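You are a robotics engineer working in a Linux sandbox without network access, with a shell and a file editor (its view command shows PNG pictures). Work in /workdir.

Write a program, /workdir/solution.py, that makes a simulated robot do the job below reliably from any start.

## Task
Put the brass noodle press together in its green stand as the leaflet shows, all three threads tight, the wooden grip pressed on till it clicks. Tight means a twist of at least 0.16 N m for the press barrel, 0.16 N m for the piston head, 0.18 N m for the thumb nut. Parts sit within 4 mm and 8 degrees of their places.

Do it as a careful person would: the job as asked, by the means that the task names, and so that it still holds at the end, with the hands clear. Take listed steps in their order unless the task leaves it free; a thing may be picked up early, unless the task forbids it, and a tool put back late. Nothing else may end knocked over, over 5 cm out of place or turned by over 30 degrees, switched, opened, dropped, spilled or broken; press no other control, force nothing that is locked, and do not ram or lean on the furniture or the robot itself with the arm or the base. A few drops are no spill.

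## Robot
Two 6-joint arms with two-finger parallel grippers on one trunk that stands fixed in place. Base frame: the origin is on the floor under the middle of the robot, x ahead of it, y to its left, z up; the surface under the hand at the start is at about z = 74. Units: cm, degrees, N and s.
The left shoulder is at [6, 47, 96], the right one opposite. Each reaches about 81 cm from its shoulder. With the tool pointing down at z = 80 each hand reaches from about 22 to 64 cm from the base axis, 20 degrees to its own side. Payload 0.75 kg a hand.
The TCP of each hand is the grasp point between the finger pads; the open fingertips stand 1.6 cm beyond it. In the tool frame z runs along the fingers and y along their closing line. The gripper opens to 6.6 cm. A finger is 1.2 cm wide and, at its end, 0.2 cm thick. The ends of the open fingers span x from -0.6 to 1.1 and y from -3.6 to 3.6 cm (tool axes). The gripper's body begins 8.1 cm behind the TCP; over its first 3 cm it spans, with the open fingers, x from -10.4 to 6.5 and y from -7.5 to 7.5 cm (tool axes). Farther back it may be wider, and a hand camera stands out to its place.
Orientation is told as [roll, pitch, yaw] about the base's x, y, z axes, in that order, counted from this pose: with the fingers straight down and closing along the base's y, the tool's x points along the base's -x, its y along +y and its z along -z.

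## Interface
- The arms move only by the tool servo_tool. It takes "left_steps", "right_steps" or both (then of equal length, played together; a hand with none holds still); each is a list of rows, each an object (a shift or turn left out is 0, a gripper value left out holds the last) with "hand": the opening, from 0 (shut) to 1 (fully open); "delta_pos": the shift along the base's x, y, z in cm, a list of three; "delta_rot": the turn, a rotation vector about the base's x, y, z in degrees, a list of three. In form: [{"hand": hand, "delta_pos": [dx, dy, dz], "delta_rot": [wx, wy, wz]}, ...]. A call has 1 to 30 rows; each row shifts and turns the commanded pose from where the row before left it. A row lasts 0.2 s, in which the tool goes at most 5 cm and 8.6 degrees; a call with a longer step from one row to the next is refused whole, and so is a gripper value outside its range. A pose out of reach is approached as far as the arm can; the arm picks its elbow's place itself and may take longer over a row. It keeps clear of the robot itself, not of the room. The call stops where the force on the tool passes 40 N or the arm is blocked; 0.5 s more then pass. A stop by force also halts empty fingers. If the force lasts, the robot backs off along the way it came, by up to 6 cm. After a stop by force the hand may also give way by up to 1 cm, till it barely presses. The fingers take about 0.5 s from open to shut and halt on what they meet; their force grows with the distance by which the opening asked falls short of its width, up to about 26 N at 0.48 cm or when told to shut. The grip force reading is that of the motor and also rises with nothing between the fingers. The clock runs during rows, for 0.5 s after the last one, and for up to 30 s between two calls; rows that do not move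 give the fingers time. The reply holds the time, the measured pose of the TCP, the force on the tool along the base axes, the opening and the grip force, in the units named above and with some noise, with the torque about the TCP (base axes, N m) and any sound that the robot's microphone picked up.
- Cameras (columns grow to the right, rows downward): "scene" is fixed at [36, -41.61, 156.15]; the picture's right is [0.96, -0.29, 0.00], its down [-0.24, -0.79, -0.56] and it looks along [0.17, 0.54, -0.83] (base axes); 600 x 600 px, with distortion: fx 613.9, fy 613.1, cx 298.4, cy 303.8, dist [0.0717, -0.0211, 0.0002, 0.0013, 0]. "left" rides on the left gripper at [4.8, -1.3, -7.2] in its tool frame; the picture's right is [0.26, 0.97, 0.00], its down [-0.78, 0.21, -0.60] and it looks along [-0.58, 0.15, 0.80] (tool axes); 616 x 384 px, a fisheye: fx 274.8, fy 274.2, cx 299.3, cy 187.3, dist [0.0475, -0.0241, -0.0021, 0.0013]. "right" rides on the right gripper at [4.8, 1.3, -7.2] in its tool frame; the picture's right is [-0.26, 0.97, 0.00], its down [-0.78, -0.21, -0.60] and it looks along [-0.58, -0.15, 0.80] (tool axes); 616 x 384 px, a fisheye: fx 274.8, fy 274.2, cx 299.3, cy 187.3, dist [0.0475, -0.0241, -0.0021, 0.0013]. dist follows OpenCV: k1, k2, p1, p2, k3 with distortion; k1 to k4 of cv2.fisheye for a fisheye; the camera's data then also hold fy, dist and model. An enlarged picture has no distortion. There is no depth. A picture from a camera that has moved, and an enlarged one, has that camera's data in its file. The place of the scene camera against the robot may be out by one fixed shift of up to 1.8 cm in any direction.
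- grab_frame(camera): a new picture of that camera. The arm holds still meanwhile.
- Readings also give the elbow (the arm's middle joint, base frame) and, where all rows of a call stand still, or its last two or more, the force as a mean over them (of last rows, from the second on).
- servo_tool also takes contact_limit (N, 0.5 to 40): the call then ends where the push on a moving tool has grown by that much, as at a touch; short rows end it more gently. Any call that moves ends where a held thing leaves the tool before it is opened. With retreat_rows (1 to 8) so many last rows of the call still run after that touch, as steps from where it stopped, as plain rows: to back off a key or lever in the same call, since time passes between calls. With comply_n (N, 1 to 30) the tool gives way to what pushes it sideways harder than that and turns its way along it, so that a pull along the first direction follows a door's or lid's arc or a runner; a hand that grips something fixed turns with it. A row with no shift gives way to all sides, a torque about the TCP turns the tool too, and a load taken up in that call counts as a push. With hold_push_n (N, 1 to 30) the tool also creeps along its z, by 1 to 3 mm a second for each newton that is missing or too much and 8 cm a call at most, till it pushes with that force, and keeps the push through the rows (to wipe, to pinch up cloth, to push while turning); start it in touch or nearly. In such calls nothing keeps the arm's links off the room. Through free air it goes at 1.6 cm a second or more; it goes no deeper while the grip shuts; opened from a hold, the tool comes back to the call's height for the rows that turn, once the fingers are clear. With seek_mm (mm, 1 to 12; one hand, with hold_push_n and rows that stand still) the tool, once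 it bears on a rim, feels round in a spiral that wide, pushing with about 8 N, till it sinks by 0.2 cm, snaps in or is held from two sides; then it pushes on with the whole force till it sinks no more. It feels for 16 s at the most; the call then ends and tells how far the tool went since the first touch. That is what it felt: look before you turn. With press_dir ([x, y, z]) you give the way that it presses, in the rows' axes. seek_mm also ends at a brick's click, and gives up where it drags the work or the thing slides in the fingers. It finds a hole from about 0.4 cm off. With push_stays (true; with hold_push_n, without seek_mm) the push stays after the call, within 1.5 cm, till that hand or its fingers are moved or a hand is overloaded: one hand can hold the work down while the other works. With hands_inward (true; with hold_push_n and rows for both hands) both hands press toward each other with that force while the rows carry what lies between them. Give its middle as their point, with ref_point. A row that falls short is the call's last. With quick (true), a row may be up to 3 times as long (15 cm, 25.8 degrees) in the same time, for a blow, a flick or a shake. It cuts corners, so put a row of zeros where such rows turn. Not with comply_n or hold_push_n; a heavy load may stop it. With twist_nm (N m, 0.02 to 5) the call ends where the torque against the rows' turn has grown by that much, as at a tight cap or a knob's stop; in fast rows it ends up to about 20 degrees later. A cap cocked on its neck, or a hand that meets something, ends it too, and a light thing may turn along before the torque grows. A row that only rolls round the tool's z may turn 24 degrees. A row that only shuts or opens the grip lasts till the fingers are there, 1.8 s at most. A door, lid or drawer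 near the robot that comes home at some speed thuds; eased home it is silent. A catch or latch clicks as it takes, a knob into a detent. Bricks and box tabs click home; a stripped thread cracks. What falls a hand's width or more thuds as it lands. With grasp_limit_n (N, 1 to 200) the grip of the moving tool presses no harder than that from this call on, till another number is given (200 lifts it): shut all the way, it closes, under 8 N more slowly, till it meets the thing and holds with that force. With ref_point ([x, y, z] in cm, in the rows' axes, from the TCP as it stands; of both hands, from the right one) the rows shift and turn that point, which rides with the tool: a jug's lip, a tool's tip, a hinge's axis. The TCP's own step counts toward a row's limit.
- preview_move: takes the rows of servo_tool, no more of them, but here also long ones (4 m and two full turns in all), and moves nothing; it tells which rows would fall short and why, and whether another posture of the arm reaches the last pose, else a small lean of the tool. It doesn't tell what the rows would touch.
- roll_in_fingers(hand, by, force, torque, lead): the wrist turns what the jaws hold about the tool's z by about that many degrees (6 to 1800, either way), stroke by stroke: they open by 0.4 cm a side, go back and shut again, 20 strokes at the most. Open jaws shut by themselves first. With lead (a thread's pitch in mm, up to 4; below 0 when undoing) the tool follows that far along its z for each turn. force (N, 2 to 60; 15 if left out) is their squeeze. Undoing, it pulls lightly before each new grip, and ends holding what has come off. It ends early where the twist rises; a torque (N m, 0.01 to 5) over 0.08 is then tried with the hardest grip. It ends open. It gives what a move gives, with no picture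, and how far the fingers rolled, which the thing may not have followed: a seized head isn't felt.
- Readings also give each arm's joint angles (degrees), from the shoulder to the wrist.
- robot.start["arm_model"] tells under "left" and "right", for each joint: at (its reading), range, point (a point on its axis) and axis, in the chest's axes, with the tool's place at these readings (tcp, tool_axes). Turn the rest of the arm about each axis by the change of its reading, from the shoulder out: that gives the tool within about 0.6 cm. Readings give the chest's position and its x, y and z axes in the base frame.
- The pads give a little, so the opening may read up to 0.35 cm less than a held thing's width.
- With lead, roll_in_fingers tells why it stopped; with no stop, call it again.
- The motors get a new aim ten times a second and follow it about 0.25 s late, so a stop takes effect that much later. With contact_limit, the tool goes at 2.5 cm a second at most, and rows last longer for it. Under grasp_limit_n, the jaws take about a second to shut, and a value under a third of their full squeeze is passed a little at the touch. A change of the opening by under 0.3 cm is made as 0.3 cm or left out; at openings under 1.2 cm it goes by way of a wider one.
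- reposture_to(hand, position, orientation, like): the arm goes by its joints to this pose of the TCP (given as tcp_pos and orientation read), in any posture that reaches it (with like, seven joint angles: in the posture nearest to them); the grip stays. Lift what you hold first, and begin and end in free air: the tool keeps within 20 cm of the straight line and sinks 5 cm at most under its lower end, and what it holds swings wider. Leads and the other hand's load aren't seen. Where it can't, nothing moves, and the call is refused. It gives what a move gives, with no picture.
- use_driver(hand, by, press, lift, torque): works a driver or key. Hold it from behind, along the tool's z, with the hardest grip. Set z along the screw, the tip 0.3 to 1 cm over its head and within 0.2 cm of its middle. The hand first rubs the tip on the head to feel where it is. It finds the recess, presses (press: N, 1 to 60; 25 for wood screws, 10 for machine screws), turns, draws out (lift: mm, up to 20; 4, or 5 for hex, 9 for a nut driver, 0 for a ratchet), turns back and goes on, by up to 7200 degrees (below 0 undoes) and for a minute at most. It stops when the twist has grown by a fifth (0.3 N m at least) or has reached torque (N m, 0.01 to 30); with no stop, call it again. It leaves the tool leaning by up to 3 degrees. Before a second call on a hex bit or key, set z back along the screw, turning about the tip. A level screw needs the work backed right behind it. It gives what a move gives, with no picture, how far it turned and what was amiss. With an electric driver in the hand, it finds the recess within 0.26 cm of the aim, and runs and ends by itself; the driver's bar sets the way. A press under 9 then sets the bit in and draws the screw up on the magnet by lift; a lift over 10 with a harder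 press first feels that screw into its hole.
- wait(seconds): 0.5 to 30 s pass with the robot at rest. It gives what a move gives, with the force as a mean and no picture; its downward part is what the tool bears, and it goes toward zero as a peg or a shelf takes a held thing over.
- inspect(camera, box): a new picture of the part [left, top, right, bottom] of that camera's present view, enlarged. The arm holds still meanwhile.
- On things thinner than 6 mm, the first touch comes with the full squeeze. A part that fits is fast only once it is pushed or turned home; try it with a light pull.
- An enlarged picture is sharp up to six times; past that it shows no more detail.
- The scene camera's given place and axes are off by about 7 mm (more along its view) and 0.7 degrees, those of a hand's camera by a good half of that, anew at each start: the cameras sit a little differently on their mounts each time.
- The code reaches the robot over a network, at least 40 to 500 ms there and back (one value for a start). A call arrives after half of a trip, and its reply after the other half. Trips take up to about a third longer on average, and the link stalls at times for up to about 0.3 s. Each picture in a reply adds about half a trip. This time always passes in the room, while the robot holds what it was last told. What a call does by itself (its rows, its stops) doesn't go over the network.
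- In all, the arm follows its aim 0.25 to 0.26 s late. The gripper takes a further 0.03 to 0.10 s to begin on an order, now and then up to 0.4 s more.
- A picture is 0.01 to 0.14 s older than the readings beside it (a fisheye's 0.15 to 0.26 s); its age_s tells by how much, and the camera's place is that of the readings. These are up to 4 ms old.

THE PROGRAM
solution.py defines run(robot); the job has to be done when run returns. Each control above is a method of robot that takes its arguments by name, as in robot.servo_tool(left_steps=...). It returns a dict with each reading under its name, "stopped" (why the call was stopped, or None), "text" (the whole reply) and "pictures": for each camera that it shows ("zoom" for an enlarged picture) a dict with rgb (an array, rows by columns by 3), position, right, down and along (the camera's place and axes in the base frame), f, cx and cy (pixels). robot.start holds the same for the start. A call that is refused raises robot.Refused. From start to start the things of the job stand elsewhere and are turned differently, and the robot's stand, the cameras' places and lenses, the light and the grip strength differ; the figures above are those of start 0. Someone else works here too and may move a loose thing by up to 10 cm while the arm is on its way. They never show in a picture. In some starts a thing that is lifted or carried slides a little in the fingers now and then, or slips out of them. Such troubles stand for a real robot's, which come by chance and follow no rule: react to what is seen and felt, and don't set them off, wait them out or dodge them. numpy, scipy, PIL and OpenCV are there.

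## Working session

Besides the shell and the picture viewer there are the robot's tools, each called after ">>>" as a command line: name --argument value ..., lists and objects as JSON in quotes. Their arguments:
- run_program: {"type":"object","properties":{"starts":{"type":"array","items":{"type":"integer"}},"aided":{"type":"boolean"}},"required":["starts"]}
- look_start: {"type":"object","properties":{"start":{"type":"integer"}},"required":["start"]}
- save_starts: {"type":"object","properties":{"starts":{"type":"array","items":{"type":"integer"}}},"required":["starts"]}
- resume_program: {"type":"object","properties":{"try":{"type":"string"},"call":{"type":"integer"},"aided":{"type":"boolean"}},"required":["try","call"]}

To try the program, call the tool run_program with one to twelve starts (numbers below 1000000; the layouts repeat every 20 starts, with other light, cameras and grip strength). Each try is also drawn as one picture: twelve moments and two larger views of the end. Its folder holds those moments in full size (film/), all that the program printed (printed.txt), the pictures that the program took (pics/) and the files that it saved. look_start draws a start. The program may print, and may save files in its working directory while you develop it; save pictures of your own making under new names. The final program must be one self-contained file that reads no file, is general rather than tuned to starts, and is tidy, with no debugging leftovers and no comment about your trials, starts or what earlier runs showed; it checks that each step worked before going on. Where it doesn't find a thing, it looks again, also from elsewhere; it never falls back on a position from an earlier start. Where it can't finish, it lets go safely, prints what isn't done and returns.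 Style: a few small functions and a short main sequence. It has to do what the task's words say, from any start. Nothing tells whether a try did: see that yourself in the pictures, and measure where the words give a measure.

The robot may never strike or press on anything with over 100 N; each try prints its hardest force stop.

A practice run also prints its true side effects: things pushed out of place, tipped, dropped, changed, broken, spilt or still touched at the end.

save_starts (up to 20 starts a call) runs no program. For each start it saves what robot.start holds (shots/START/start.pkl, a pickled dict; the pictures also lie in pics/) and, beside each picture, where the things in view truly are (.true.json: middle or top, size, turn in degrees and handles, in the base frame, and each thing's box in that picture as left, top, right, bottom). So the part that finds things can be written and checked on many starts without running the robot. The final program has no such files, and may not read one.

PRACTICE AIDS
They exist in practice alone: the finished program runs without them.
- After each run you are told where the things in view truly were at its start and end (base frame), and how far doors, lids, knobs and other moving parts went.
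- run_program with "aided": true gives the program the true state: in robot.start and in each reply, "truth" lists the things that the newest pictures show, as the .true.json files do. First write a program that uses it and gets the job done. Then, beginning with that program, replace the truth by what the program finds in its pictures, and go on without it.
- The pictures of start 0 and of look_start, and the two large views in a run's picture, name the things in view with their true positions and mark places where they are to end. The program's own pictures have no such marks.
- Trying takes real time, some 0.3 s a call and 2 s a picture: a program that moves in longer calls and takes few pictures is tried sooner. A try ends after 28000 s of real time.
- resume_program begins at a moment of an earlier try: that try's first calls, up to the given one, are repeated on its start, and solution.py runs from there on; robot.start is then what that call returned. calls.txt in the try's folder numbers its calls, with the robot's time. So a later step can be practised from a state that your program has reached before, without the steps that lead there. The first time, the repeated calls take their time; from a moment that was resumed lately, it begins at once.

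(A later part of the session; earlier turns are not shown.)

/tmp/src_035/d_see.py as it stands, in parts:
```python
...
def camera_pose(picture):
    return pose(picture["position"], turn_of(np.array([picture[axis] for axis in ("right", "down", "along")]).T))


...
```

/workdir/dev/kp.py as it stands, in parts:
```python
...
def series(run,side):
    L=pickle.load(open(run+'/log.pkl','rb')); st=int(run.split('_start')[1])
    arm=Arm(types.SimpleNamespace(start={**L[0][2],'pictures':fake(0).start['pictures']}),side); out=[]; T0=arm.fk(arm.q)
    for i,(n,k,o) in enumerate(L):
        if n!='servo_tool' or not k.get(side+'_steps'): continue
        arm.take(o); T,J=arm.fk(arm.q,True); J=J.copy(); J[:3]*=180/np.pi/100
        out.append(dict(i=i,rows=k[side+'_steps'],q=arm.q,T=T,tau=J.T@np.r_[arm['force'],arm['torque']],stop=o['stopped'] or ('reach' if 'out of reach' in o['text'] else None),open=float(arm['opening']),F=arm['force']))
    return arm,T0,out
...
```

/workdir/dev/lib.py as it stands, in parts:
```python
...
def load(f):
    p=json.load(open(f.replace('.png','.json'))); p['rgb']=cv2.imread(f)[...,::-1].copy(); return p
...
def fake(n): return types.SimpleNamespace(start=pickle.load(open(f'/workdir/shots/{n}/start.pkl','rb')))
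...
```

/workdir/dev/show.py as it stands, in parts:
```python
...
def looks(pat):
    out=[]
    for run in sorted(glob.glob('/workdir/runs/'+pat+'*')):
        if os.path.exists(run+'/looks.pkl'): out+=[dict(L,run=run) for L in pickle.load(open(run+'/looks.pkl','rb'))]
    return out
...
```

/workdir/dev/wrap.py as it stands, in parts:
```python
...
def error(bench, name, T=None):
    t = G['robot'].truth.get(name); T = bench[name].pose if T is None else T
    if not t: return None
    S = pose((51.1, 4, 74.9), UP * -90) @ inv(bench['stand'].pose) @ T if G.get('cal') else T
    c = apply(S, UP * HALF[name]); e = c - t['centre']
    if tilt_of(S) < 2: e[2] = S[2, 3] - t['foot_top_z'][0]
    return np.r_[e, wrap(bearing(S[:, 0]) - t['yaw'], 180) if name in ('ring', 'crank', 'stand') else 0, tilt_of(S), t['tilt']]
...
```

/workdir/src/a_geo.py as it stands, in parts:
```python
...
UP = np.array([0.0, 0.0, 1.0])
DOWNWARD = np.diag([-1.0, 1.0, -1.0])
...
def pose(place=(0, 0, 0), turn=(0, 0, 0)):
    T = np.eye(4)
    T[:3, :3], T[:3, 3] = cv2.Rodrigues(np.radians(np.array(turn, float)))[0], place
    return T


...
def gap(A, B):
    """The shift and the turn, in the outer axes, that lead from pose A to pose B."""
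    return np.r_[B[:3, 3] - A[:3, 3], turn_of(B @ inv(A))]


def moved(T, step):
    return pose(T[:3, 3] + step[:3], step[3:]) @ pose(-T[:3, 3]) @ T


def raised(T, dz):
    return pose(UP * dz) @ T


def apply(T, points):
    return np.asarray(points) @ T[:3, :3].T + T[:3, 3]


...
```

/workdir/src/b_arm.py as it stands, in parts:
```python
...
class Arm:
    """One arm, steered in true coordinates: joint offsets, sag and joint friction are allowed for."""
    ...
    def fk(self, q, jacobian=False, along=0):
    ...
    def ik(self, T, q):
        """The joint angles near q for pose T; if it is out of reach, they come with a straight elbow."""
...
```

```bash
cd /workdir && cat > dev/kp2.py <<'E'
exec(open('/workdir/dev/kp.py').read().split("if __name__")[0])
def lever(arm,q):
    """vertical lever (cm per rad) of elbow, wrist, a point along the tool, and a point to the tool's x"""
    T,J=arm.fk(q,True); ax=J[3:].T
    Jw=arm.fk(q,True,-WR)[1]
    # elbow
    qq=np.array(q); e=[]
    return T,J,Jw
def prep(run,side):
    arm,T0,S=series(run,side)
    C=pose(T0[:3,3]+UP*0.85); C[:3,:3]=DOWNWARD
    return arm,C,S
arm=Arm(fake(0),'right'); print(arm.points,arm.axes,arm.tool,arm.rest,fake(0).start['arm_model']['right']['range'])
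L=pickle.load(open('runs/036_start2/log.pkl','rb')); print(L[353][2]['text']); print(L[355][2]['text']); print(L[355][1]['right_steps'][:3], len(L[355][1]['right_steps']))
L=pickle.load(open('runs/036_start0/log.pkl','rb')); print(L[355][2]['text']); print(L[355][1]);print(L[351][2]['text'])
E
python3 dev/kp2.py
```

```text
[[  5.99 -47.    91.18]
 [  5.99 -47.    95.99]
 [ 14.59 -36.12 123.25]
 [ 26.88 -20.58 120.53]
 [ 33.03 -12.81 119.17]
 [ 32.87 -12.99 108.7 ]] [[ 0.    0.    1.  ]
 [-0.78  0.62  0.  ]
 [-0.78  0.62  0.  ]
 [ 0.61  0.78 -0.14]
 [-0.78  0.62  0.  ]
 [-0.02 -0.02 -1.  ]] [[ -1.    -0.01  -0.01  32.73]
 [ -0.01   1.    -0.02 -13.15]
 [  0.01  -0.02  -1.    99.2 ]
 [  0.     0.     0.     1.  ]] [51.66 15.74 82.08  0.06 83.49 51.29] [[-175.0, 175.0], [-104.0, 70.0], [0.0, 0.0], [2.0, 178.0], [-175.0, 175.0], [-105.0, 126.0], [-175.0, 175.0]]
time_s: 909.5
left_tcp_pos: [25.34, 31.54, 98.73]
left_orientation: [-1.7, -8.4, -39.4]
left_force: [0.3, 0.1, -0.1]
left_torque: [-0.02, 0.01, 0.0]
left_opening: 6.54
left_gripper_force: 0.2
left_joint angles: [37.0, -25.0, 0.0, 128.9, 2.2, 67.8, -3.2]
left_elbow: [0.2, 51.39, 125.69]
right_tcp_pos: [50.68, 3.63, 85.62]
right_orientation: [-2.6, -47.0, 78.3]
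right_force: [-10.3, -8.0, 0.8]
right_torque: [-0.07, -0.11, -0.2]
right_opening: 5.7
right_gripper_force: 32.3
right_joint angles: [41.8, 50.6, 0.0, 61.3, 44.6, 34.6, -65.4]
right_elbow: [26.11, -29.0, 110.41]
right joints allow a turn about the tool's z of: [240.0, -110.0]
chest position: [-0.01, -0.0, 95.99]
chest axes: [[1.0, 0.0, -0.0001], [0.0, 1.0, 0.0], [0.0001, 0.0, 1.0]]
stopped in row 6 (right hand): the torque grew by the amount asked; the commanded pose is now the measured one
time_s: 913.3
left_tcp_pos: [25.34, 31.54, 98.73]
left_orientation: [-1.7, -8.4, -39.4]
left_force: [0.6, 0.2, 0.5]
left_mean force: [0.1, -0.34, -0.05]
left_torque: [0.0, 0.03, 0.01]
left_opening: 6.54
left_gripper_force: 0.0
left_joint angles: [37.0, -25.0, 0.0, 128.9, 2.2, 67.8, -3.2]
left_elbow: [0.2, 51.39, 125.69]
right_tcp_pos: [51.53, 4.8, 87.82]
right_orientation: [-1.9, -47.2, 98.6]
right_force: [-14.9, -10.8, 1.4]
right_mean force: [-16.87, -12.15, 4.07]
right_torque: [0.11, -0.07, 0.08]
right_opening: 6.61
right_gripper_force: 0.1
right_joint angles: [38.3, 67.9, 0.0, 22.8, 42.6, 66.4, -69.1]
right_elbow: [29.6, -28.4, 101.79]
right joints allow a turn about the tool's z of: [240.0, -100.0]
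chest position: [-0.02, -0.0, 95.99]
chest axes: [[1.0, 0.0, 0.0], [0.0, 1.0, 0.0], [0.0, 0.0, 1.0]]
stops so far: 1, the hardest at 40 N
stopped in row 8 (right hand): the force on the tool passed its limit at 40 N (the readings are from after the stop); the commanded pose is now the measured one
[{'delta_pos': [0.12091572672363071, 0.23912129149260863, -0.08410269549553107], 'delta_rot': [0.5914671248291319, 1.7137985953389154, -4.596190294399822]}, {'delta_pos': [0.4736457773395202, -0.07307532334676381, -0.5710717146300652], 'delta_rot': [-0.4048039591025563, 0.27831128099658214, 4.775654010295777]}, {'delta_pos': [0.05979395434610524, 0.06423643806045476, -0.06834638319017472], 'delta_rot': [-0.31144636068910947, 0.013533437349473806, 4.888351145546391]}] 8
time_s: 974.9
left_tcp_pos: [25.05, 31.28, 98.6]
left_orientation: [0.0, -8.9, -42.7]
left_force: [-0.3, -0.1, 0.1]
left_torque: [0.0, -0.02, 0.0]
left_opening: 6.59
left_gripper_force: 0.0
left_joint angles: [39.1, -25.3, 0.0, 129.5, 0.6, 67.1, -3.9]
left_elbow: [0.2, 51.71, 125.7]
right_tcp_pos: [50.35, 3.68, 103.35]
right_orientation: [-1.7, -40.2, 78.5]
right_force: [-4.4, -4.2, -1.1]
right_torque: [0.13, -0.15, 0.11]
right_opening: 2.22
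right_gripper_force: 25.7
right_joint angles: [42.8, 54.9, 0.0, 15.2, 21.3, 75.7, -34.0]
right_elbow: [26.51, -28.01, 108.4]
right hand out of reach, approached as far as the arm can: row 2 (row 2: the arm is stretched; short by 1.1 cm and 0.0 degrees)
right joints allow a turn about the tool's z of: [210.0, -140.0]
chest position: [-0.01, 0.0, 95.99]
chest axes: [[1.0, 0.0, 0.0], [0.0, 1.0, 0.0], [0.0, 0.0, 1.0]]
{'right_steps': [{'delta_pos': [0.4372870177261774, 1.0226359260168962, 4.217815725033148], 'delta_rot': [7.049931510232446e-06, -5.9153440157393565e-06, -2.6846344454796087e-06]}, {'delta_pos': [-0.5447243670278468, 0.03008745232074972, 2.112145773115273], 'delta_rot': [8.77902303213289e-05, -9.032190335372753e-05, -5.221288473848041e-05]}, {'delta_pos': [0.0, 0.0, 0.0], 'delta_rot': [-7.557715838262225e-16, -3.298548258635553e-16, -3.467699928875346e-16]}, {'delta_pos': [0.6369426677425238, -0.47221944473513133, -0.8447848657268224], 'delta_rot': [-6.60363557906789e-05, 7.018265027897329e-05, 4.178206849052786e-05]}, {'delta_pos': [0.11309225602215633, 0.10297520332643018, -0.8449004798061424], 'delta_rot': [-1.806680139408012e-05, 1.683188581949178e-05, 8.799055039958127e-06]}, {'delta_pos': [0.11305746798452532, 0.10294164019477137, -0.8449228656019585], 'delta_rot': [-6.333442767057419e-06, 5.5220789347979915e-06, 2.662183972341024e-06]}, {'delta_pos': [0.08441990068050842, 0.07682096399680916, -0.6339138299298384], 'delta_rot': [6.411307697515169e-05, -0.00011366159227371444, -8.896218412495429e-05]}, {'delta_pos': [0.07360168084634466, 0.06703425382309547, -0.5491269000116858], 'delta_rot': [-1.3630827636303492e-05, 3.815217559547482e-05, 3.508386314458947e-05]}, {'delta_pos': [0.03961101257619504, 0.03607296039317731, -0.2956976085316967], 'delta_rot':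 [-6.748883965781879e-06, 1.449965555045205e-05, 1.2370957500950211e-05]}, {'delta_pos': [0.028287197958412946, 0.02575954380051826, -0.2112167757619261], 'delta_rot': [-4.432253133409952e-06, 8.4556258369146e-06, 6.901810248065955e-06]}, {'delta_pos': [0.0, 0.0, 0.0], 'delta_rot': [8.216846677084158e-16, -9.221999296189988e-16, -1.000559837292983e-15]}, {'delta_pos': [0.0, 0.0, 0.0], 'delta_rot': [8.216846677084158e-16, -9.221999296189988e-16, -1.000559837292983e-15]}]}
time_s: 970.5
left_tcp_pos: [25.05, 31.28, 98.59]
left_orientation: [0.0, -8.9, -42.7]
left_force: [-1.0, 0.0, 1.0]
left_mean force: [-0.17, 0.04, -0.09]
left_torque: [0.05, 0.01, 0.02]
left_opening: 6.59
left_gripper_force: 0.0
left_joint angles: [39.1, -25.3, 0.0, 129.5, 0.6, 67.1, -3.9]
left_elbow: [0.2, 51.71, 125.7]
right_tcp_pos: [51.15, 4.32, 100.46]
right_orientation: [1.4, -43.0, 78.6]
right_force: [0.8, 0.0, 2.1]
right_mean force: [-7.06, -6.33, -1.73]
right_torque: [0.16, -0.11, 0.09]
right_opening: 2.22
right_gripper_force: 26.0
right_joint angles: [41.4, 55.8, 0.0, 20.4, 27.3, 70.3, -39.4]
right_elbow: [27.1, -28.39, 107.91]
right joints allow a turn about the tool's z of: [210.0, -140.0]
chest position: [-0.01, 0.0, 95.99]
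chest axes: [[1.0, 0.0, 0.0], [0.0, 1.0, 0.0], [0.0, 0.0, 1.0]]
```

```bash
cd /workdir && cat > dev/kp3.py <<'E'
exec(open('/workdir/dev/kp.py').read().split("if __name__")[0])
def levers(arm,q):
    """height change (cm per degree) with each joint of: elbow, wrist, TCP, and a point 10 cm along tool x"""
    T,axes,points=np.eye(4),[],[]
    for axis,point,angle in zip(arm.axes,arm.points,q-arm.rest):
        axes.append(T[:3,:3]@axis); points.append(apply(T,point)); turn=pose(point,axis*angle); turn[:3,3]=apply(turn,-point); T=T@turn
    T=T@arm.tool; axes=np.array(axes); points=np.array(points)
    def lv(p,n): return np.cross(axes,p-points)[:,2]*(np.arange(6)<n)/100
    return np.c_[lv(points[2],2),lv(points[4],4),lv(T[:3,3],6),lv(apply(T,(10,0,0)),6)-lv(T[:3,3],6)]
def segment(arm,S,C):
    """joint aims row by row"""
    out=[]
    for s in S:
        A=[]; q=s['q']
        Cs=[]
        for r in s['rows']: C=moved(C,np.r_[r['delta_pos'],r['delta_rot']]); Cs.append(C)
        for Ci in Cs[::-1]:
            q2=arm.ik(Ci,q); q=q2 if q2[2] else q; A.append(q)
        out.append(np.array(A[::-1]))
    return out
def play(aims,p,e0=0):
    e=np.zeros(6)+e0; last=aims[0][0]; out=[]
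    for A in aims:
        for a in A: e=np.clip(e+a-last,-p,p); last=a
        out.append(e)
    return np.array(out)
if __name__=='__main__':
  data={}
  for run in sorted(glob.glob('runs/036*'))+sorted(glob.glob('runs/033*')):
    for side in ('left','right'):
        arm,T0,S=series(run,side)
        n=next((j for j,s in enumerate(S) if s['stop']),len(S))
        C=pose(T0[:3,3]+UP*(0.72 if side=='left' else 1.0)); C[:3,:3]=DOWNWARD
        data[run,side]=(arm.axes,arm.points,T0,S,n,segment(arm,S[:n],C),np.array([levers(arm,s['q']) for s in S]))
  pickle.dump(data,open('/tmp/kp.pkl','wb'))
E
time python3 dev/kp3.py; cat > dev/kp4.py <<'E'
exec(open('/workdir/dev/kp3.py').read().split("if __name__")[0].replace("if __name__","#"))
E
cat > dev/kp4.py <<'E'
src=open('/workdir/dev/kp3.py').read(); exec(src[:src.rindex("if __name__")])
data=pickle.load(open('/tmp/kp.pkl','rb'))
for (run,side),(ax,pt,T0,S,n,aims,Lv) in data.items():
    if n<20: continue
    S=S[:n]; Q=np.array([s['q'] for s in S]); D=np.array([A[-1] for A in aims])-Q; Lv=Lv[:n]
    keep=(Q[:,2]>45)&np.array([s['open']>6.3 or s['open'] in () for s in S])
    txt=''
    for j in range(6):
        best=None
        for p in (0.05,0.1,0.2,0.3,0.45,0.6,0.8,1.0):
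            e=play(aims,np.full(6,p))[:,j]/p; cols={0:[],1:[0,1,2],2:[1,2],3:[2,3],4:[2,3],5:[3]}[j]
            A=np.c_[e,Lv[:,j,cols]][keep]; c=np.linalg.lstsq(A,D[keep,j],rcond=None)[0]; r=(A@c-D[keep,j]).std()
            if best is None or r<best[0]: best=(r,p,c)
        txt+=f' | {best[0]:.2f} p{best[1]} {best[2]}'
    print(run[5:],side[0],keep.sum(),txt)
E
python3 dev/kp4.py
```

```text
036_start0 l 86  | 0.08 p0.1 [0.14] | 0.19 p0.8 [0.83 4.12 0.48 0.32] | 0.32 p0.2 [ 0.25  4.14 -2.74] | 0.20 p0.1 [0.11 9.11 8.61] | 0.24 p0.45 [0.05 7.19 1.28] | 0.23 p0.6 [   0.32 -120.79]
036_start0 r 22  | 0.17 p0.3 [0.31] | 0.14 p0.05 [ 0.76  2.31  2.9  -0.67] | 0.31 p0.8 [ 0.34 -1.01  1.65] | 0.29 p1.0 [ 0.19 -0.74 -3.75] | 0.27 p0.6 [-0.02  2.09  0.66] | 0.45 p0.8 [  0.42 -50.18]
036_start14 l 64  | 0.13 p0.2 [0.22] | 0.25 p1.0 [ 0.77  5.85 -0.18 -0.34] | 0.36 p1.0 [ 0.61 -6.23  7.94] | 0.16 p0.45 [ 0.09 -1.57 -0.75] | 0.31 p0.1 [ 0.14 -8.08 -4.82] | 0.26 p0.45 [  0.3  -10.44]
036_start14 r 25  | 0.20 p0.6 [0.12] | 0.32 p0.05 [ 0.81  5.15 -0.28  0.7 ] | 0.62 p0.05 [ 0.4   3.   -0.47] | 0.35 p0.3 [-0.01 -4.18 -6.08] | 0.37 p0.3 [-0.09 -1.89  3.44] | 0.53 p1.0 [  0.18 -22.27]
036_start15 l 80  | 0.16 p0.2 [0.2] | 0.21 p0.8 [ 0.83  3.87 -3.31  3.48] | 0.34 p1.0 [ 0.52  5.76 -2.12] | 0.21 p0.3 [ 0.14  1.32 -0.51] | 0.27 p0.2 [ 0.12 -1.89 -1.75] | 0.32 p0.2 [  0.21 -55.79]
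036_start15 r 24  | 0.36 p0.3 [0.35] | 0.20 p0.05 [ 0.85  4.75 -1.85  1.74] | 0.30 p0.2 [0.4  1.32 1.78] | 0.54 p0.05 [ -0.42 -13.49 -13.16] | 0.25 p0.45 [ 0.12 -1.34  0.69] | 0.65 p0.8 [  0.17 336.5 ]
036_start16 l 79  | 0.15 p0.3 [0.24] | 0.20 p0.6 [0.84 2.53 1.3  0.43] | 0.50 p0.1 [ 0.21 -0.86 -0.03] | 0.24 p0.05 [ 0.19  1.52 -2.5 ] | 0.41 p0.8 [ 0.06 12.67  3.19] | 0.36 p0.3 [  0.64 -58.51]
036_start16 r 27  | 0.16 p0.05 [0.11] | 0.31 p1.0 [ 0.67 -0.52 -1.67  4.75] | 0.42 p1.0 [  0.29  16.99 -11.68] | 0.29 p0.45 [ 0.33 11.85  6.43] | 0.39 p0.6 [0.23 4.88 6.7 ] | 0.36 p0.05 [  0.53 -26.69]
036_start17 l 78  | 0.16 p0.3 [0.24] | 0.19 p1.0 [ 0.81  3.73 -1.3   1.92] | 0.31 p0.6 [ 0.41  4.7  -3.24] | 0.24 p1.0 [ 0.22  1.36 -0.79] | 0.21 p0.3 [ 0.13  4.24 -1.89] | 0.32 p0.05 [ 0.42 41.94]
036_start17 r 22  | 0.11 p0.3 [0.2] | 0.31 p1.0 [ 0.88  3.27  3.23 -1.42] | 0.49 p0.6 [0.24 0.41 0.49] | 0.34 p1.0 [0.24 4.86 6.06] | 0.29 p1.0 [-0.16  4.89  3.57] | 0.35 p1.0 [   0.19 -149.51]
036_start2 l 81  | 0.13 p0.2 [0.2] | 0.25 p1.0 [ 0.79  3.83 -2.42  2.45] | 0.37 p0.8 [ 0.51  4.97 -2.13] | 0.17 p0.05 [ 0.03 -0.42 -1.05] | 0.27 p0.3 [ 0.15 -0.5  -3.03] | 0.20 p1.0 [  0.15 110.41]
036_start2 r 28  | 0.12 p0.3 [0.16] | 0.27 p0.05 [ 0.96  5.23 -0.95  0.48] | 0.38 p0.05 [ 0.64 -0.17  2.92] | 0.47 p1.0 [ -0.35 -15.11 -16.32] | 0.35 p1.0 [ 0.17 -5.4  -2.86] | 0.57 p0.8 [  0.12 -39.29]
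036_start4 l 77  | 0.15 p0.2 [0.22] | 0.22 p1.0 [0.78 3.64 0.19 0.5 ] | 0.38 p0.1 [ 0.32  2.75 -1.78] | 0.21 p0.05 [0.14 5.92 4.74] | 0.30 p0.05 [ 0.12  2.9  -3.91] | 0.33 p0.2 [ 0.36 55.18]
036_start4 r 24  | 0.22 p0.2 [0.28] | 0.25 p1.0 [0.75 3.26 0.85 0.54] | 0.32 p0.1 [ 0.14  0.76 -0.38] | 0.46 p1.0 [-0.04 13.69 10.46] | 0.56 p0.1 [-0.05 -4.13 -4.58] | 1.09 p0.05 [ -0.26 112.23]
036_start7 l 75  | 0.09 p0.2 [0.21] | 0.19 p0.6 [ 0.76  2.75 -0.04  0.78] | 0.35 p0.05 [ 0.51 -1.6   3.09] | 0.19 p1.0 [0.21 2.85 0.41] | 0.26 p0.1 [ 0.18 -1.42 -3.86] | 0.30 p1.0 [ 0.41 25.54]
036_start7 r 24  | 0.19 p0.2 [0.08] | 0.27 p1.0 [ 0.97  3.09  5.44 -4.11] | 0.61 p0.2 [ 0.69 -8.72  9.48] | 0.42 p0.45 [  0.09  -9.19 -12.93] | 0.47 p1.0 [ 0.12 -7.09 -4.63] | 0.57 p0.8 [  0.23 147.06]
033_start11 l 49  | 0.21 p0.2 [0.19] | 0.21 p1.0 [ 0.77  3.63  1.89 -0.72] | 0.33 p0.8 [ 0.47 -0.03  1.31] | 0.18 p0.05 [  0.09  -4.33 -10.54] | 0.23 p0.3 [ 0.22  0.63 -2.51] | 0.26 p0.3 [ 0.39 12.32]
033_start12 l 19  | 0.12 p0.1 [0.21] | 0.16 p1.0 [ 0.66  3.51  1.15 -0.7 ] | 0.21 p0.3 [ 0.39  4.84 -1.84] | 0.22 p0.05 [ 0.22 -0.48 -4.87] | 0.29 p0.8 [ 0.27  5.55 -0.43] | 0.22 p0.8 [ 0.38 65.56]
033_start12 r 23  | 0.12 p0.1 [0.18] | 0.25 p0.05 [ 0.87  4.19  2.76 -1.6 ] | 0.43 p0.05 [ 0.21 -1.17  2.4 ] | 0.37 p1.0 [ 0.31 18.38 18.76] | 0.33 p1.0 [-0.03  0.24 -1.  ] | 0.36 p0.3 [   0.38 -127.04]
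033_start13 l 48  | 0.14 p0.2 [0.18] | 0.17 p1.0 [ 0.73  2.27  2.16 -0.74] | 0.21 p0.3 [ 0.32  2.4  -0.16] | 0.14 p0.05 [0.1  2.72 1.04] | 0.16 p0.45 [0.03 5.01 1.56] | 0.20 p0.05 [ 0.16 12.08]
033_start13 r 22  | 0.11 p0.1 [0.31] | 0.17 p0.05 [0.87 1.86 1.77 0.64] | 0.26 p0.45 [ 0.47  2.3  -1.16] | 0.22 p1.0 [ 0.12 -2.01 -7.96] | 0.17 p0.05 [0.09 1.56 1.72] | 0.27 p1.0 [ 0.26 96.73]
real	0m24.539s
user	0m24.590s
sys	0m0.088s
```

```bash
cd /workdir && cat > dev/kp5.py <<'E'
src=open('/workdir/dev/kp3.py').read(); exec(src[:src.rindex("if __name__")])
P=np.array([0.2,0.8,0.5,0.15,0.2,0.3])
recs=[]
for run in sorted(glob.glob('runs/036*')):
    for side in ('left','right'):
        arm,T0,S=series(run,side)
        cuts=[0]+[j+1 for j,s in enumerate(S) if s['stop']]+[len(S)+1]
        for a,b in zip(cuts,cuts[1:]):
            seg=S[a:b-1]
            if len(seg)<12: continue
            if a==0: C=pose(T0[:3,3]); C[:3,:3]=DOWNWARD
            else: C=S[a-1]['T']
            C0=C; aims=segment(arm,seg,raised(C,0.85*(a==0)))
            Q=np.array([s['q'] for s in seg]); A=np.array([x[-1] for x in aims])
            M=[]
            for q in A:
                T,J=arm.fk(q,True); B=np.eye(6); B[3:,3:]=T[:3,:3]@C0[:3,:3].T; M.append(np.linalg.pinv(J)@B)
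            recs.append(dict(run=run[9:],side=side,first=a==0,stop=None if a==0 else S[a-1]['stop'],Q=Q,A=A,M=np.array(M),e=play(aims,P)/P,Lv=np.array([levers(arm,q) for q in Q]),open=np.array([s['open'] for s in seg]),
               sq=S[a-1]['q'] if a else None, sM=arm.fk(S[a-1]['q'],True)[1] if a else None, sL=levers(arm,S[a-1]['q']) if a else None, calls=[s['i'] for s in seg]))
pickle.dump(recs,open('/tmp/kp5.pkl','wb'))
E
time python3 dev/kp5.py; cat > dev/kp6.py <<'E'
exec(open('/workdir/dev/lib.py').read())
recs=pickle.load(open('/tmp/kp5.pkl','rb'))
cols={0:[],1:[0,1,2],2:[1,2],3:[2,3],4:[2,3],5:[3]}
off=np.cumsum([0]+[1+len(cols[j]) for j in range(6)]); N=off[-1]
rows=[];rhs=[];ids=[]
for r_i,r in enumerate(recs):
    keep=(r['Q'][:,2]>50)&(r['Q'][:,4]>20)&(r['open']>6.3)
    for i in np.nonzero(keep)[0]:
        for j in range(6):
            a=np.zeros(N+6*len(recs)); a[off[j]:off[j+1]]=np.r_[r['e'][i,j],r['Lv'][i,j,cols[j]]]
            a[N+6*r_i:N+6*r_i+6]=-r['M'][i,j]
            rows.append(a); rhs.append(r['A'][i,j]-r['Q'][i,j]); ids.append((r_i,j))
A=np.array(rows);b=np.array(rhs);ids=np.array(ids); w=np.ones(len(b))
for it in range(5):
    x=np.linalg.lstsq(np.vstack([A*w[:,None],0.02*np.eye(A.shape[1])]),np.r_[b*w,np.zeros(A.shape[1])],rcond=None)[0]; res=A@x-b; w=1/np.sqrt(1+(res/0.25)**2)
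for j in range(6): print(j,x[off[j]:off[j+1]],'mad',np.median(abs(res[ids[:,1]==j])).round(3),'p95',np.percentile(abs(res[ids[:,1]==j]),95).round(2))
for r_i,r in enumerate(recs):
    s=''
    if not r['first']:
        sag=np.array([r['sL'][j,cols[j]]@x[off[j]+1:off[j+1]] for j in range(6)]); s=('sag there',r['sM']@sag)
    print(r['run'],r['side'][0],(ids[:,0]==r_i).sum()//6,r['calls'][0],(r['stop'] or '')[-90:-45],x[N+6*r_i:N+6*r_i+6],s)
E
python3 dev/kp6.py
```

```text
0 [0.22] mad 0.076 p95 0.34
1 [ 0.77  2.78  1.47 -0.06] mad 0.117 p95 0.51
2 [ 0.41  1.82 -0.12] mad 0.192 p95 0.72
3 [0.08 3.25 0.82] mad 0.12 p95 0.49
4 [ 0.12  1.88 -0.3 ] mad 0.158 p95 0.56
5 [ 0.24 -9.57] mad 0.149 p95 0.61
start0 l 70 1  [ 0.04 -0.04 -0.03 -0.07 -0.14 -0.21] 
start0 r 20 2  [ 0.04  0.08  0.09  0.11 -0.14  0.27] 
start0 r 1 332 ght hand): the torque grew by the amount aske [ 0.39  0.4   1.94  1.7  -1.02  0.09] ('sag there', array([ 0.4 ,  0.4 ,  2.28,  1.61, -1.51, -0.12]))
start0 r 1 356  [-0.32  0.21  1.33  0.25 -0.86  0.17] ('sag there', array([-0.11, -0.03,  2.21,  1.67, -1.5 , -0.03]))
start14 l 57 1  [-0.03  0.08 -0.04  0.09 -0.13 -0.09] 
start14 l 1 240 eft hand): the torque grew by the amount aske [ 0.19 -0.46  1.83 -1.25 -1.63 -0.09] ('sag there', array([ 0.37, -0.38,  2.03, -1.56, -1.48, -0.07]))
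start14 r 22 2  [ 0.09 -0.07 -0.04  0.15 -0.19  0.14] 
start14 r 2 384 ght hand): the torque grew by the amount aske [ 0.29  0.36  1.41  0.84 -1.31 -0.41] ('sag there', array([ 0.4 ,  0.4 ,  2.27,  1.61, -1.46, -0.17]))
start15 l 80 1  [-0.08  0.08 -0.14 -0.02  0.02 -0.09] 
start15 l 4 203 eft hand): the torque grew by the amount aske [ 0.46 -0.42  1.8  -1.27 -1.52 -0.19] ('sag there', array([ 0.36, -0.41,  1.93, -1.48, -1.38, -0.14]))
start15 r 21 2  [-0.27  0.25  0.1   0.06 -0.25  0.19] 
start15 r 4 332 ght hand): the torque grew by the amount aske [ 0.52  0.29  1.67  1.1  -1.13  0.1 ] ('sag there', array([ 0.38,  0.36,  2.28,  1.58, -1.5 , -0.15]))
start16 l 61 1  [ 0.08 -0.07  0.04 -0.07  0.01 -0.37] 
start16 l 4 203 eft hand): the torque grew by the amount aske [ 0.36 -0.38  1.54 -1.35 -1.38 -0.1 ] ('sag there', array([ 0.36, -0.4 ,  1.95, -1.53, -1.41, -0.1 ]))
start16 r 23 2  [ 0.14 -0.14 -0.42 -0.07  0.42 -0.11] 
start16 r 4 315 ght hand): the torque grew by the amount aske [ 0.46  0.23  1.33  0.78 -1.19  0.12] ('sag there', array([ 0.37,  0.36,  2.31,  1.6 , -1.54, -0.12]))
start17 l 57 1  [ 0.03  0.04 -0.07  0.04  0.16 -0.15] 
start17 l 27 230 eft hand): the torque grew by the amount aske [ 0.33 -0.19  1.58 -1.16 -1.07 -0.33] ('sag there', array([ 0.38, -0.41,  1.93, -1.49, -1.44, -0.12]))
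start17 r 20 2  [ 0.08  0.13  0.21  0.17 -0.2   0.32] 
start17 r 3 363 ght hand): the torque grew by the amount aske [ 0.31  0.37  1.96  1.44 -1.35  0.01] ('sag there', array([ 0.41,  0.39,  2.21,  1.56, -1.47, -0.16]))
start17 r 23 471 at 40 N (the readings are from after the stop [ 0.15  0.58  2.45  2.23 -2.08 -0.26] ('sag there', array([ 0.12,  0.15,  2.14,  1.65, -1.48, -0.03]))
start2 l 58 1  [-0.05  0.02 -0.03 -0.09 -0.04 -0.18] 
start2 l 4 223 eft hand): the torque grew by the amount aske [ 0.31 -0.32  1.62 -1.06 -1.18  0.32] ('sag there', array([ 0.37, -0.4 ,  1.97, -1.52, -1.44, -0.11]))
start2 r 24 2  [-0.19  0.03  0.3   0.28 -0.29  0.57] 
start2 r 6 357 at 40 N (the readings are from after the stop [ 0.25  0.25  1.53  1.64 -1.04 -0.32] ('sag there', array([ 0.27,  0.3 ,  2.4 ,  1.68, -1.54, -0.1 ]))
start2 r 2 382 ght hand): the torque grew by the amount aske [ 0.73  0.13  1.85  1.48 -1.16 -0.  ] ('sag there', array([ 0.37,  0.36,  2.29,  1.6 , -1.5 , -0.14]))
start4 l 54 1  [ 0.06  0.02  0.08 -0.11 -0.05 -0.29] 
start4 r 22 2  [ 0.03  0.19  0.16  0.21 -0.08  0.03] 
start4 r 10 308 ght hand): the torque grew by the amount aske [ 0.13  0.29  1.78  1.71 -0.69  0.14] ('sag there', array([ 0.31,  0.42,  2.29,  1.71, -1.36,  0.14]))
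start4 r 11 334 at 40 N (the readings are from after the stop [ 0.12  0.01  1.85  1.02 -2.11 -0.32] ('sag there', array([ 0.13,  0.2 ,  2.36,  1.67, -1.57, -0.05]))
start7 l 58 1  [-0.05  0.02  0.07  0.01  0.02 -0.24] 
start7 r 20 2  [-0.05 -0.11  0.35  0.33 -0.25  0.45] 
real	0m32.877s
user	0m32.950s
sys	0m0.080s
```

```bash
cd /workdir && for s in 0 2 4 7 14 15 16 17; do echo == $s; grep -e ' off ' -e '   stand' runs/036_start$s/notes.txt | cut -c1-160; grep -A1 -e "torque grew" runs/036_start$s/notes.txt | grep swing | cut -c1-170; done; grep "look.*stand" runs/036_start7/notes.txt | cut -c1-170
```

```text
== 0
   left off [-0.87 -0.05  0.09  0.49  1.19  0.84] mount [-0.23 -0.34  0.86 -0.29  0.42 -0.02]
   right off [-0.43 -0.24  0.28  2.49 -1.12 -2.09] mount [-0.21  0.02  0.44  0.34 -0.03 -0.05]
   stand [-0.    0.46 -0.15  0.    0.    0.55]
    swing 199 False to -14 [ 0.49  0.34 -0.29] T [-0.09 -0.08 -0.1 ] F [-8.5  9.8 -0.1] TRUE [51.1, 4.0, 81.1] yaw 177.0 tilt 0
    swing 205 False to 5 [ 0.55  0.62 -0.31] T [ 0.03 -0.03 -0.04] F [ 5.2 -6.1  0.1] TRUE [51.1, 3.9, 81.0] yaw 174.0 tilt 0
    swing 323 False to 67 [ 0.25  0.45 -0.43] T [-0.1  -0.16 -0.22] F [-10.7  -8.9   1.4] TRUE [50.7, 3.6, 89.3] yaw -72.0 tilt 2
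    swing 331 False to 91 [-0.11  0.4  -0.12] T [ 0.16 -0.18 -0.14] F [-16.9 -13.4   0.6] TRUE [51.0, 3.9, 89.2] yaw -73.0 tilt 0
== 2
   left off [ 0.73  0.17 -0.32 -1.42  0.8   0.63] mount [-0.18 -0.34 -0.16  0.2  -0.05 -0.02]
   right off [-0.42  0.14  0.08  0.16  1.77 -1.68] mount [-0.02 -0.18  0.15 -0.04  0.17 -0.04]
   stand [-0.36 -0.18 -0.04  0.    0.   -0.18]
    swing 216 False to -16 [ 0.44  0.22 -0.31] T [-0.18 -0.1  -0.09] F [-9.6 10.7 -0.8] TRUE [51.1, 4.1, 81.1] yaw -171.0 tilt 1
    swing 222 False to 6 [ 0.62  0.55 -0.18] T [-0.07 -0.07 -0.15] F [-4.6  5.7 -1.9] TRUE [51.1, 3.9, 81.0] yaw -174.0 tilt 0
    swing 353 False to 77 [ 0.19  0.49 -0.36] T [-0.07 -0.11 -0.2 ] F [-10.3  -8.    0.8] TRUE [50.7, 3.7, 89.2] yaw -63.0 tilt 2
    swing 375 False to 97 [-0.21  0.2  -1.29] T [ 0.18 -0.28 -0.18] F [-17.4 -12.2  -0.5] TRUE [51.0, 3.9, 89.2] yaw -63.0 tilt 0
    swing 381 False to 94 [-0.15  0.27 -0.23] T [ 0.14 -0.05 -0.03] F [-17.  -13.7  -1.8] TRUE [50.9, 3.8, 89.2] yaw -64.0 tilt 1
    swing 605 False to -90 [-0.27  0.04 -0.25] T [ 0.26  0.21 -0.46] F [13.1 -4.9  2.6] TRUE [51.4, 3.6, 95.5] yaw -126.0 tilt 1
    swing 613 False to 6 [ 0.9   0.68 -0.19] T [-0.09 -0.1  -0.23] F [-9.5 14.2 -2.5] TRUE [51.1, 3.9, 95.5] yaw -131.0 tilt 0
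== 4
   left off [-0.75  0.1  -0.07  3.22  0.91 -5.85] mount [ 0.25  0.2  -0.56 -0.16 -0.09  0.15]
   right off [-0.8  -0.1   0.2   0.79  2.14 -1.99] mount [ 0.44  0.16 -0.11 -0.12 -0.14 -0.05]
   stand [-0.43 -0.36 -0.16  0.    0.   -0.26]
    swing 205 False to -8 [ 0.55  0.47 -0.32] T [-0.19  0.03 -0.12] F [-8.5 11.6 -1.2] TRUE [51.1, 4.1, 81.1] yaw -172.0 tilt 1
    swing 211 False to -7 [ 0.69  0.39 -0.2 ] T [-0.19 -0.05 -0.15] F [-8.1 11.  -1.2] TRUE [51.1, 4.1, 81.1] yaw -174.0 tilt 1
    swing 307 False to 5 [-0.12  0.09 -0.13] T [-0.1   0.01 -0.14] F [10.1 16.5 -0.1] TRUE [51.0, 4.0, 89.2] yaw -65.0 tilt 0
== 7
   left off [ 0.83  0.14  0.15 -2.85 -1.   -0.41] mount [ 0.1   0.1   0.44 -0.39  0.28  0.01]
   right off [ 1.49 -0.15  0.12 -3.31 -1.65 -0.25] mount [-0.35 -0.21  0.45  0.09  0.24 -0.01]
   stand [ 0.31  0.3  -0.32  0.    0.    0.3 ]
    swing 221 False to -8 [ 0.49  0.43 -0.37] T [-0.16  0.   -0.12] F [-7.3 10.8 -0.7] TRUE [51.2, 4.0, 81.1] yaw -172.0 tilt 1
    swing 227 False to 10 [ 0.57  0.58 -0.13] T [-0.26  0.05 -0.16] F [-11.5  14.8  -1.4] TRUE [51.1, 4.0, 81.1] yaw -173.0 tilt 0
    swing 343 False to 79 [-0.02  0.2  -0.36] T [ 0.03 -0.21 -0.09] F [-12.2  -7.8   0.5] TRUE [50.7, 3.8, 89.4] yaw -153.0 tilt 2
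    swing 353 False to 83 [ 0.08  0.39 -0.32] T [ 0.26 -0.09 -0.06] F [-14.   -9.8  -0.2] TRUE [50.5, 3.6, 89.4] yaw -158.0 tilt 3
== 14
   left off [-0.27 -0.17  0.39 -0.    0.14  2.59] mount [ 0.23  0.21 -0.1  -0.17  0.26 -0.07]
   right off [-1.22 -0.19  0.24  3.99  0.28 -0.11] mount [ 0.04 -0.04  0.54 -0.03 -0.19 -0.  ]
   stand [-0.07  0.3  -0.25  0.    0.    0.21]
    swing 233 False to -102 [ 0.85  1.24 -0.04] T [ 0.08  0.12 -0.26] F [ 17.7 -14.4   0. ] TRUE [51.1, 4.0, 81.1] yaw 165.0 tilt 0
    swing 239 False to 9 [ 0.49  0.06 -0.33] T [-0.2   0.01 -0.12] F [-11.9  16.5  -1.1] TRUE [51.3, 3.9, 81.2] yaw 165.0 tilt 3
    swing 375 False to 30 [ 0.14  0.02 -0.3 ] T [-0.23 -0.08 -0.21] F [ 6.  10.2 -0.6] TRUE [51.2, 4.0, 89.2] yaw -69.0 tilt 0
    swing 383 False to 90 [-0.11  0.17 -0.24] T [ 0.03 -0.16 -0.11] F [-16.3 -12.6   0.8] TRUE [51.2, 3.9, 89.2] yaw -70.0 tilt 0
    swing 652 False to -92 [ 0.06  0.23 -0.24] T [ 0.29  0.   -0.25] F [13.5 -8.   3.5] TRUE [51.2, 4.0, 95.5] yaw -130.0 tilt 0
    swing 660 False to 10 [ 0.87  0.78 -0.22] T [-0.13 -0.06 -0.2 ] F [-9.3 15.1 -2.3] TRUE [51.2, 4.1, 95.5] yaw -132.0 tilt 0
== 15
   left off [ 0.18  0.05  0.   -2.16  2.23  2.64] mount [-0.03  0.16  0.07  0.03  0.11 -0.07]
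   right off [ 0.96  0.1  -0.14 -0.72 -0.61  2.42] mount [ 0.21  0.36  0.13 -0.41  0.28  0.06]
   stand [-0.3   0.55 -0.04  0.    0.    0.56]
    swing 196 False to 8 [ 0.74  0.68 -0.33] T [-0.15 -0.18 -0.24] F [-8.9 12.5 -0.3] TRUE [51.1, 4.0, 81.1] yaw -158.0 tilt 0
    swing 202 False to 8 [ 0.63  0.67 -0.24] T [-0.18 -0.18 -0.21] F [-9.1 14.6  0.4] TRUE [51.1, 4.0, 81.0] yaw -161.0 tilt 0
    swing 325 False to 19 [-0.16  0.15 -0.24] T [-0.03  0.05 -0.16] F [ 7.1 11.7  0.1] TRUE [51.2, 4.0, 89.2] yaw -39.0 tilt 0
    swing 331 False to 91 [-0.22  0.29 -0.28] T [ 0.   -0.32 -0.23] F [-15.5 -10.7  -0.5] TRUE [51.0, 3.8, 89.2] yaw -37.0 tilt 1
    swing 603 False to -97 [-0.15  0.15 -0.4 ] T [ 0.14  0.22 -0.41] F [14.  -7.   3.6] TRUE [51.2, 3.8, 95.5] yaw -132.0 tilt 0
    swing 609 False to 10 [ 0.86  0.69 -0.28] T [-0.21  0.16 -0.11] F [-8.6 14.6 -0.6] TRUE [51.1, 4.0, 95.5] yaw -133.0 tilt 0
== 16
   left off [-1.1  -0.05  0.25  1.88  0.77  0.14] mount [-0.31  0.02  0.78  0.32  0.19 -0.  ]
   right off [ 1.1  -0.1   0.35 -1.7  -1.79  1.35] mount [-0.27 -0.09  0.59 -0.51  0.58  0.03]
   stand [ 0.01  0.4  -0.27  0.    0.    0.68]
    swing 196 False to -24 [ 0.42  0.17 -0.4 ] T [-0.17 -0.07 -0.12] F [-7.9  9.  -0.5] TRUE [51.1, 4.2, 81.1] yaw 171.0 tilt 1
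    swing 202 False to 2 [ 0.72  0.57 -0.23] T [-0.12 -0.25 -0.12] F [-8.7 12.5 -1.2] TRUE [51.1, 4.1, 81.1] yaw 170.0 tilt 0
    swing 308 False to 82 [ 0.03 -0.19 -0.26] T [-0.02 -0.07 -0.11] F [-13.3  -9.5   1.6] TRUE [50.7, 3.8, 89.3] yaw -68.0 tilt 2
    swing 314 False to 93 [-0.17  0.28 -0.23] T [ 0.07 -0.09 -0.23] F [-15.9 -10.6  -0.2] TRUE [51.1, 4.0, 89.2] yaw -68.0 tilt 0
    swing 663 False to -18 [ 0.83  0.31 -0.34] T [-0.17  0.   -0.25] F [-5.2  8.7  1. ] TRUE [51.1, 4.2, 95.5] yaw -124.0 tilt 0
    swing 669 False to -24 [ 1.1   0.08 -0.17] T [-0.07  0.   -0.18] F [-5.2  8.4 -1.8] TRUE [51.1, 4.2, 95.5] yaw -128.0 tilt 0
== 17
   left off [ 0.4   0.04 -0.13 -2.68  0.85 -0.29] mount [-0.17 -0.07  0.36 -0.07 -0.11  0.01]
   right off [-0.58 -0.16 -0.35  2.92 -0.45 -1.35] mount [ 0.61 -0.16 -0.34  0.19 -0.1  -0.03]
   stand [ 0.1   0.46 -0.06  0.    0.    0.26]
    swing 225 False to -3 [ 0.42  0.32 -0.37] T [-0.23  0.01 -0.1 ] F [-7.1  9.9 -1. ] TRUE [51.2, 4.0, 81.0] yaw -167.0 tilt 0
    swing 229 False to -0 [ 0.45  0.34 -0.21] T [-0.32 -0.09 -0.17] F [-9.2 12.5 -1.6] TRUE [51.1, 4.0, 81.0] yaw -169.0 tilt 0
    swing 354 False to 70 [ 0.08  0.39 -0.38] T [-0.04 -0.19 -0.07] F [-11.6  -8.8   1.3] TRUE [50.9, 3.9, 89.2] yaw -61.0 tilt 1
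    swing 362 False to 83 [-0.12  0.54 -0.21] T [ 0.11 -0.15 -0.19] F [-13.6 -10.3   0.2] TRUE [51.1, 3.8, 89.2] yaw -64.0 tilt 0
  look 6 left stand  True m=0.59 moved [-2.13 -3.17  0.14 -2.29  2.82  1.85] sd [0.03 0.03 0.06] ERR [-1.04 -0.71  0.45  1.6   3.39  0.  ]
  look 8 left stand  True m=0.64 moved [0.24 0.04 0.08 0.02 0.11 0.02] sd [0.02 0.02 0.03] ERR [1.18 1.68 0.49 0.47 0.11 0.  ]
  look 10 left stand  True m=0.62 moved [ 0.17 -0.03  0.1  -0.04 -0.4  -0.03] sd [0.   0.01 0.02] ERR [1.2  1.31 0.26 0.9  0.4  0.  ]
  look 12 left stand  True m=0.61 moved [-0.02  0.   -0.    0.32 -0.12  0.23] sd [0.01 0.03 0.02] ERR [1.03 1.28 0.15 1.22 0.34 0.  ]
  look 14 left stand  True m=0.59 moved [-0.07  0.17 -0.02 -0.02  0.05  0.  ] sd [0.05 0.05 0.05] ERR [0.96 1.36 0.03 1.15 0.05 0.  ]
  look 16 left stand  True m=0.59 moved [ 0.04 -0.09  0.05 -0.33 -0.3   0.06] sd [0.02 0.   0.01] ERR [ 1.17  1.19 -0.13  0.98  0.44  0.  ]
  look 18 left stand  True m=0.61 moved [-0.    0.02 -0.01 -0.14  0.    0.03] sd [0.01 0.   0.01] ERR [ 1.12  1.26 -0.25  1.02  0.14  0.  ]
  look 21 right stand  True m=0.63 moved [-2.9  -1.31 -0.21  1.03  3.44 -2.07] sd [0.03 0.03 0.05] ERR [-1.71 -0.09 -0.4  -1.11  3.59  0.  ]
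  look 23 right stand  True m=0.61 moved [-0.02 -0.03 -0.07 -0.01  0.08  0.06] sd [0.02 0.02 0.03] ERR [ 0.43  0.45 -0.3   0.13  0.08  0.  ]
  look 25 right stand  True m=0.60 moved [ 0.01 -0.23  0.11 -0.14 -0.28  0.05] sd [0.02 0.   0.01] ERR [ 0.36  0.16 -0.12  0.    0.32  0.  ]
  look 28 right stand  True m=0.40 moved [ 0.1  -0.37 -0.14  3.21  1.01  0.12] sd [0.04 0.01 0.02] ERR [ 0.44 -0.07 -0.32  0.03  3.37  0.  ]
  look 30 right stand  True m=0.60 moved [ 0.08  0.07  0.01 -0.11  0.54  0.01] sd [0.06 0.05 0.05] ERR [ 0.61  0.67 -0.44  0.05  0.56  0.  ]
  look 32 right stand  True m=0.59 moved [0.17 0.13 0.07 1.45 1.43 0.9 ] sd [0.01 0.03 0.01] ERR [ 0.73  0.71 -0.3   1.03  2.03  0.  ]
  look 34 right stand  True m=0.60 moved [-0.06 -0.06  0.09  0.37  0.62  0.15] sd [0.   0.02 0.02] ERR [ 0.32  0.29 -0.23  0.5   0.73  0.  ]
  look 61 left stand  True m=0.60 moved [-0.12  0.02 -0.02  0.15  0.15  0.05] sd [0.01 0.01 0.01] ERR [0. 0. 0. 0. 0. 0.]
  look 68 left stand  True m=0.64 moved [ 0.02  0.   -0.02  0.11  0.11 -0.06] sd [0.01 0.   0.01] ERR [ 0. -0. -0.  0.  0.  0.]
```

```bash
cd /workdir && cat > dev/cal2.py <<'E'
src=open('/workdir/dev/kp3.py').read(); exec(src[:src.rindex("if __name__")])
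HALF = dict(stand=1.05, ring=.75, disc=.1, barrel=4.2, head=6.45, crank=1.85, washer=.15, nut=.9, grip=2.25)
out={}
for run in sorted(glob.glob('runs/036*'))+sorted(glob.glob('runs/033*')):
    K=pickle.load(open(run+'/looks.pkl','rb')); L=pickle.load(open(run+'/log.pkl','rb')); rb=fake(int(run.split('_start')[1]))
    for side in ('left','right'):
        arm=Arm(rb,side); obs=[]
        for k in K:
            if k['cam']!=side or not k['ok'] or k['match']<0.4 or not k['truth'] or k['held']: continue
            if k['truth']['tilt']>0: continue
            seen=inv(k['view'])@k['T']; t=k['truth']
            true=pose((t['centre'][0],t['centre'][1],t['foot_top_z'][0]),UP*t['yaw'])
            if k['name']=='crank': continue
            obs.append(dict(call=k['call'],name=k['name'],q=k['q'],seen=seen,true=true,lv=levers(arm,k['q']),cal=not k['cal'],given=inv(arm.fk(k['q']))@camera_pose(k['pic'])))
        out[run,side]=(obs,arm.rest,arm.points,arm.axes,arm.tool,arm.camera.given)
pickle.dump(out,open('/tmp/cal2.pkl','wb'))
print({k:len(v[0]) for k,v in out.items()})
o=out['runs/036_start7','right']; print([ (x['name'],gap(o[5],x['given'])) for x in o[0]][:4])
E
python3 dev/cal2.py
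```

```text
{('runs/036_start0', 'left'): 26, ('runs/036_start0', 'right'): 16, ('runs/036_start14', 'left'): 29, ('runs/036_start14', 'right'): 36, ('runs/036_start15', 'left'): 28, ('runs/036_start15', 'right'): 37, ('runs/036_start16', 'left'): 28, ('runs/036_start16', 'right'): 42, ('runs/036_start17', 'left'): 25, ('runs/036_start17', 'right'): 25, ('runs/036_start2', 'left'): 29, ('runs/036_start2', 'right'): 36, ('runs/036_start4', 'left'): 27, ('runs/036_start4', 'right'): 14, ('runs/036_start7', 'left'): 27, ('runs/036_start7', 'right'): 14, ('runs/033_start11', 'left'): 22, ('runs/033_start11', 'right'): 7, ('runs/033_start12', 'left'): 33, ('runs/033_start12', 'right'): 13, ('runs/033_start13', 'left'): 26, ('runs/033_start13', 'right'): 13}
[('stand', array([0., 0., 0., 0., 0., 0.])), ('stand', array([0., 0., 0., 0., 0., 0.])), ('stand', array([ 0.,  0.,  0.,  0., -0.,  0.])), ('stand', array([0., 0., 0., 0., 0., 0.]))]
```

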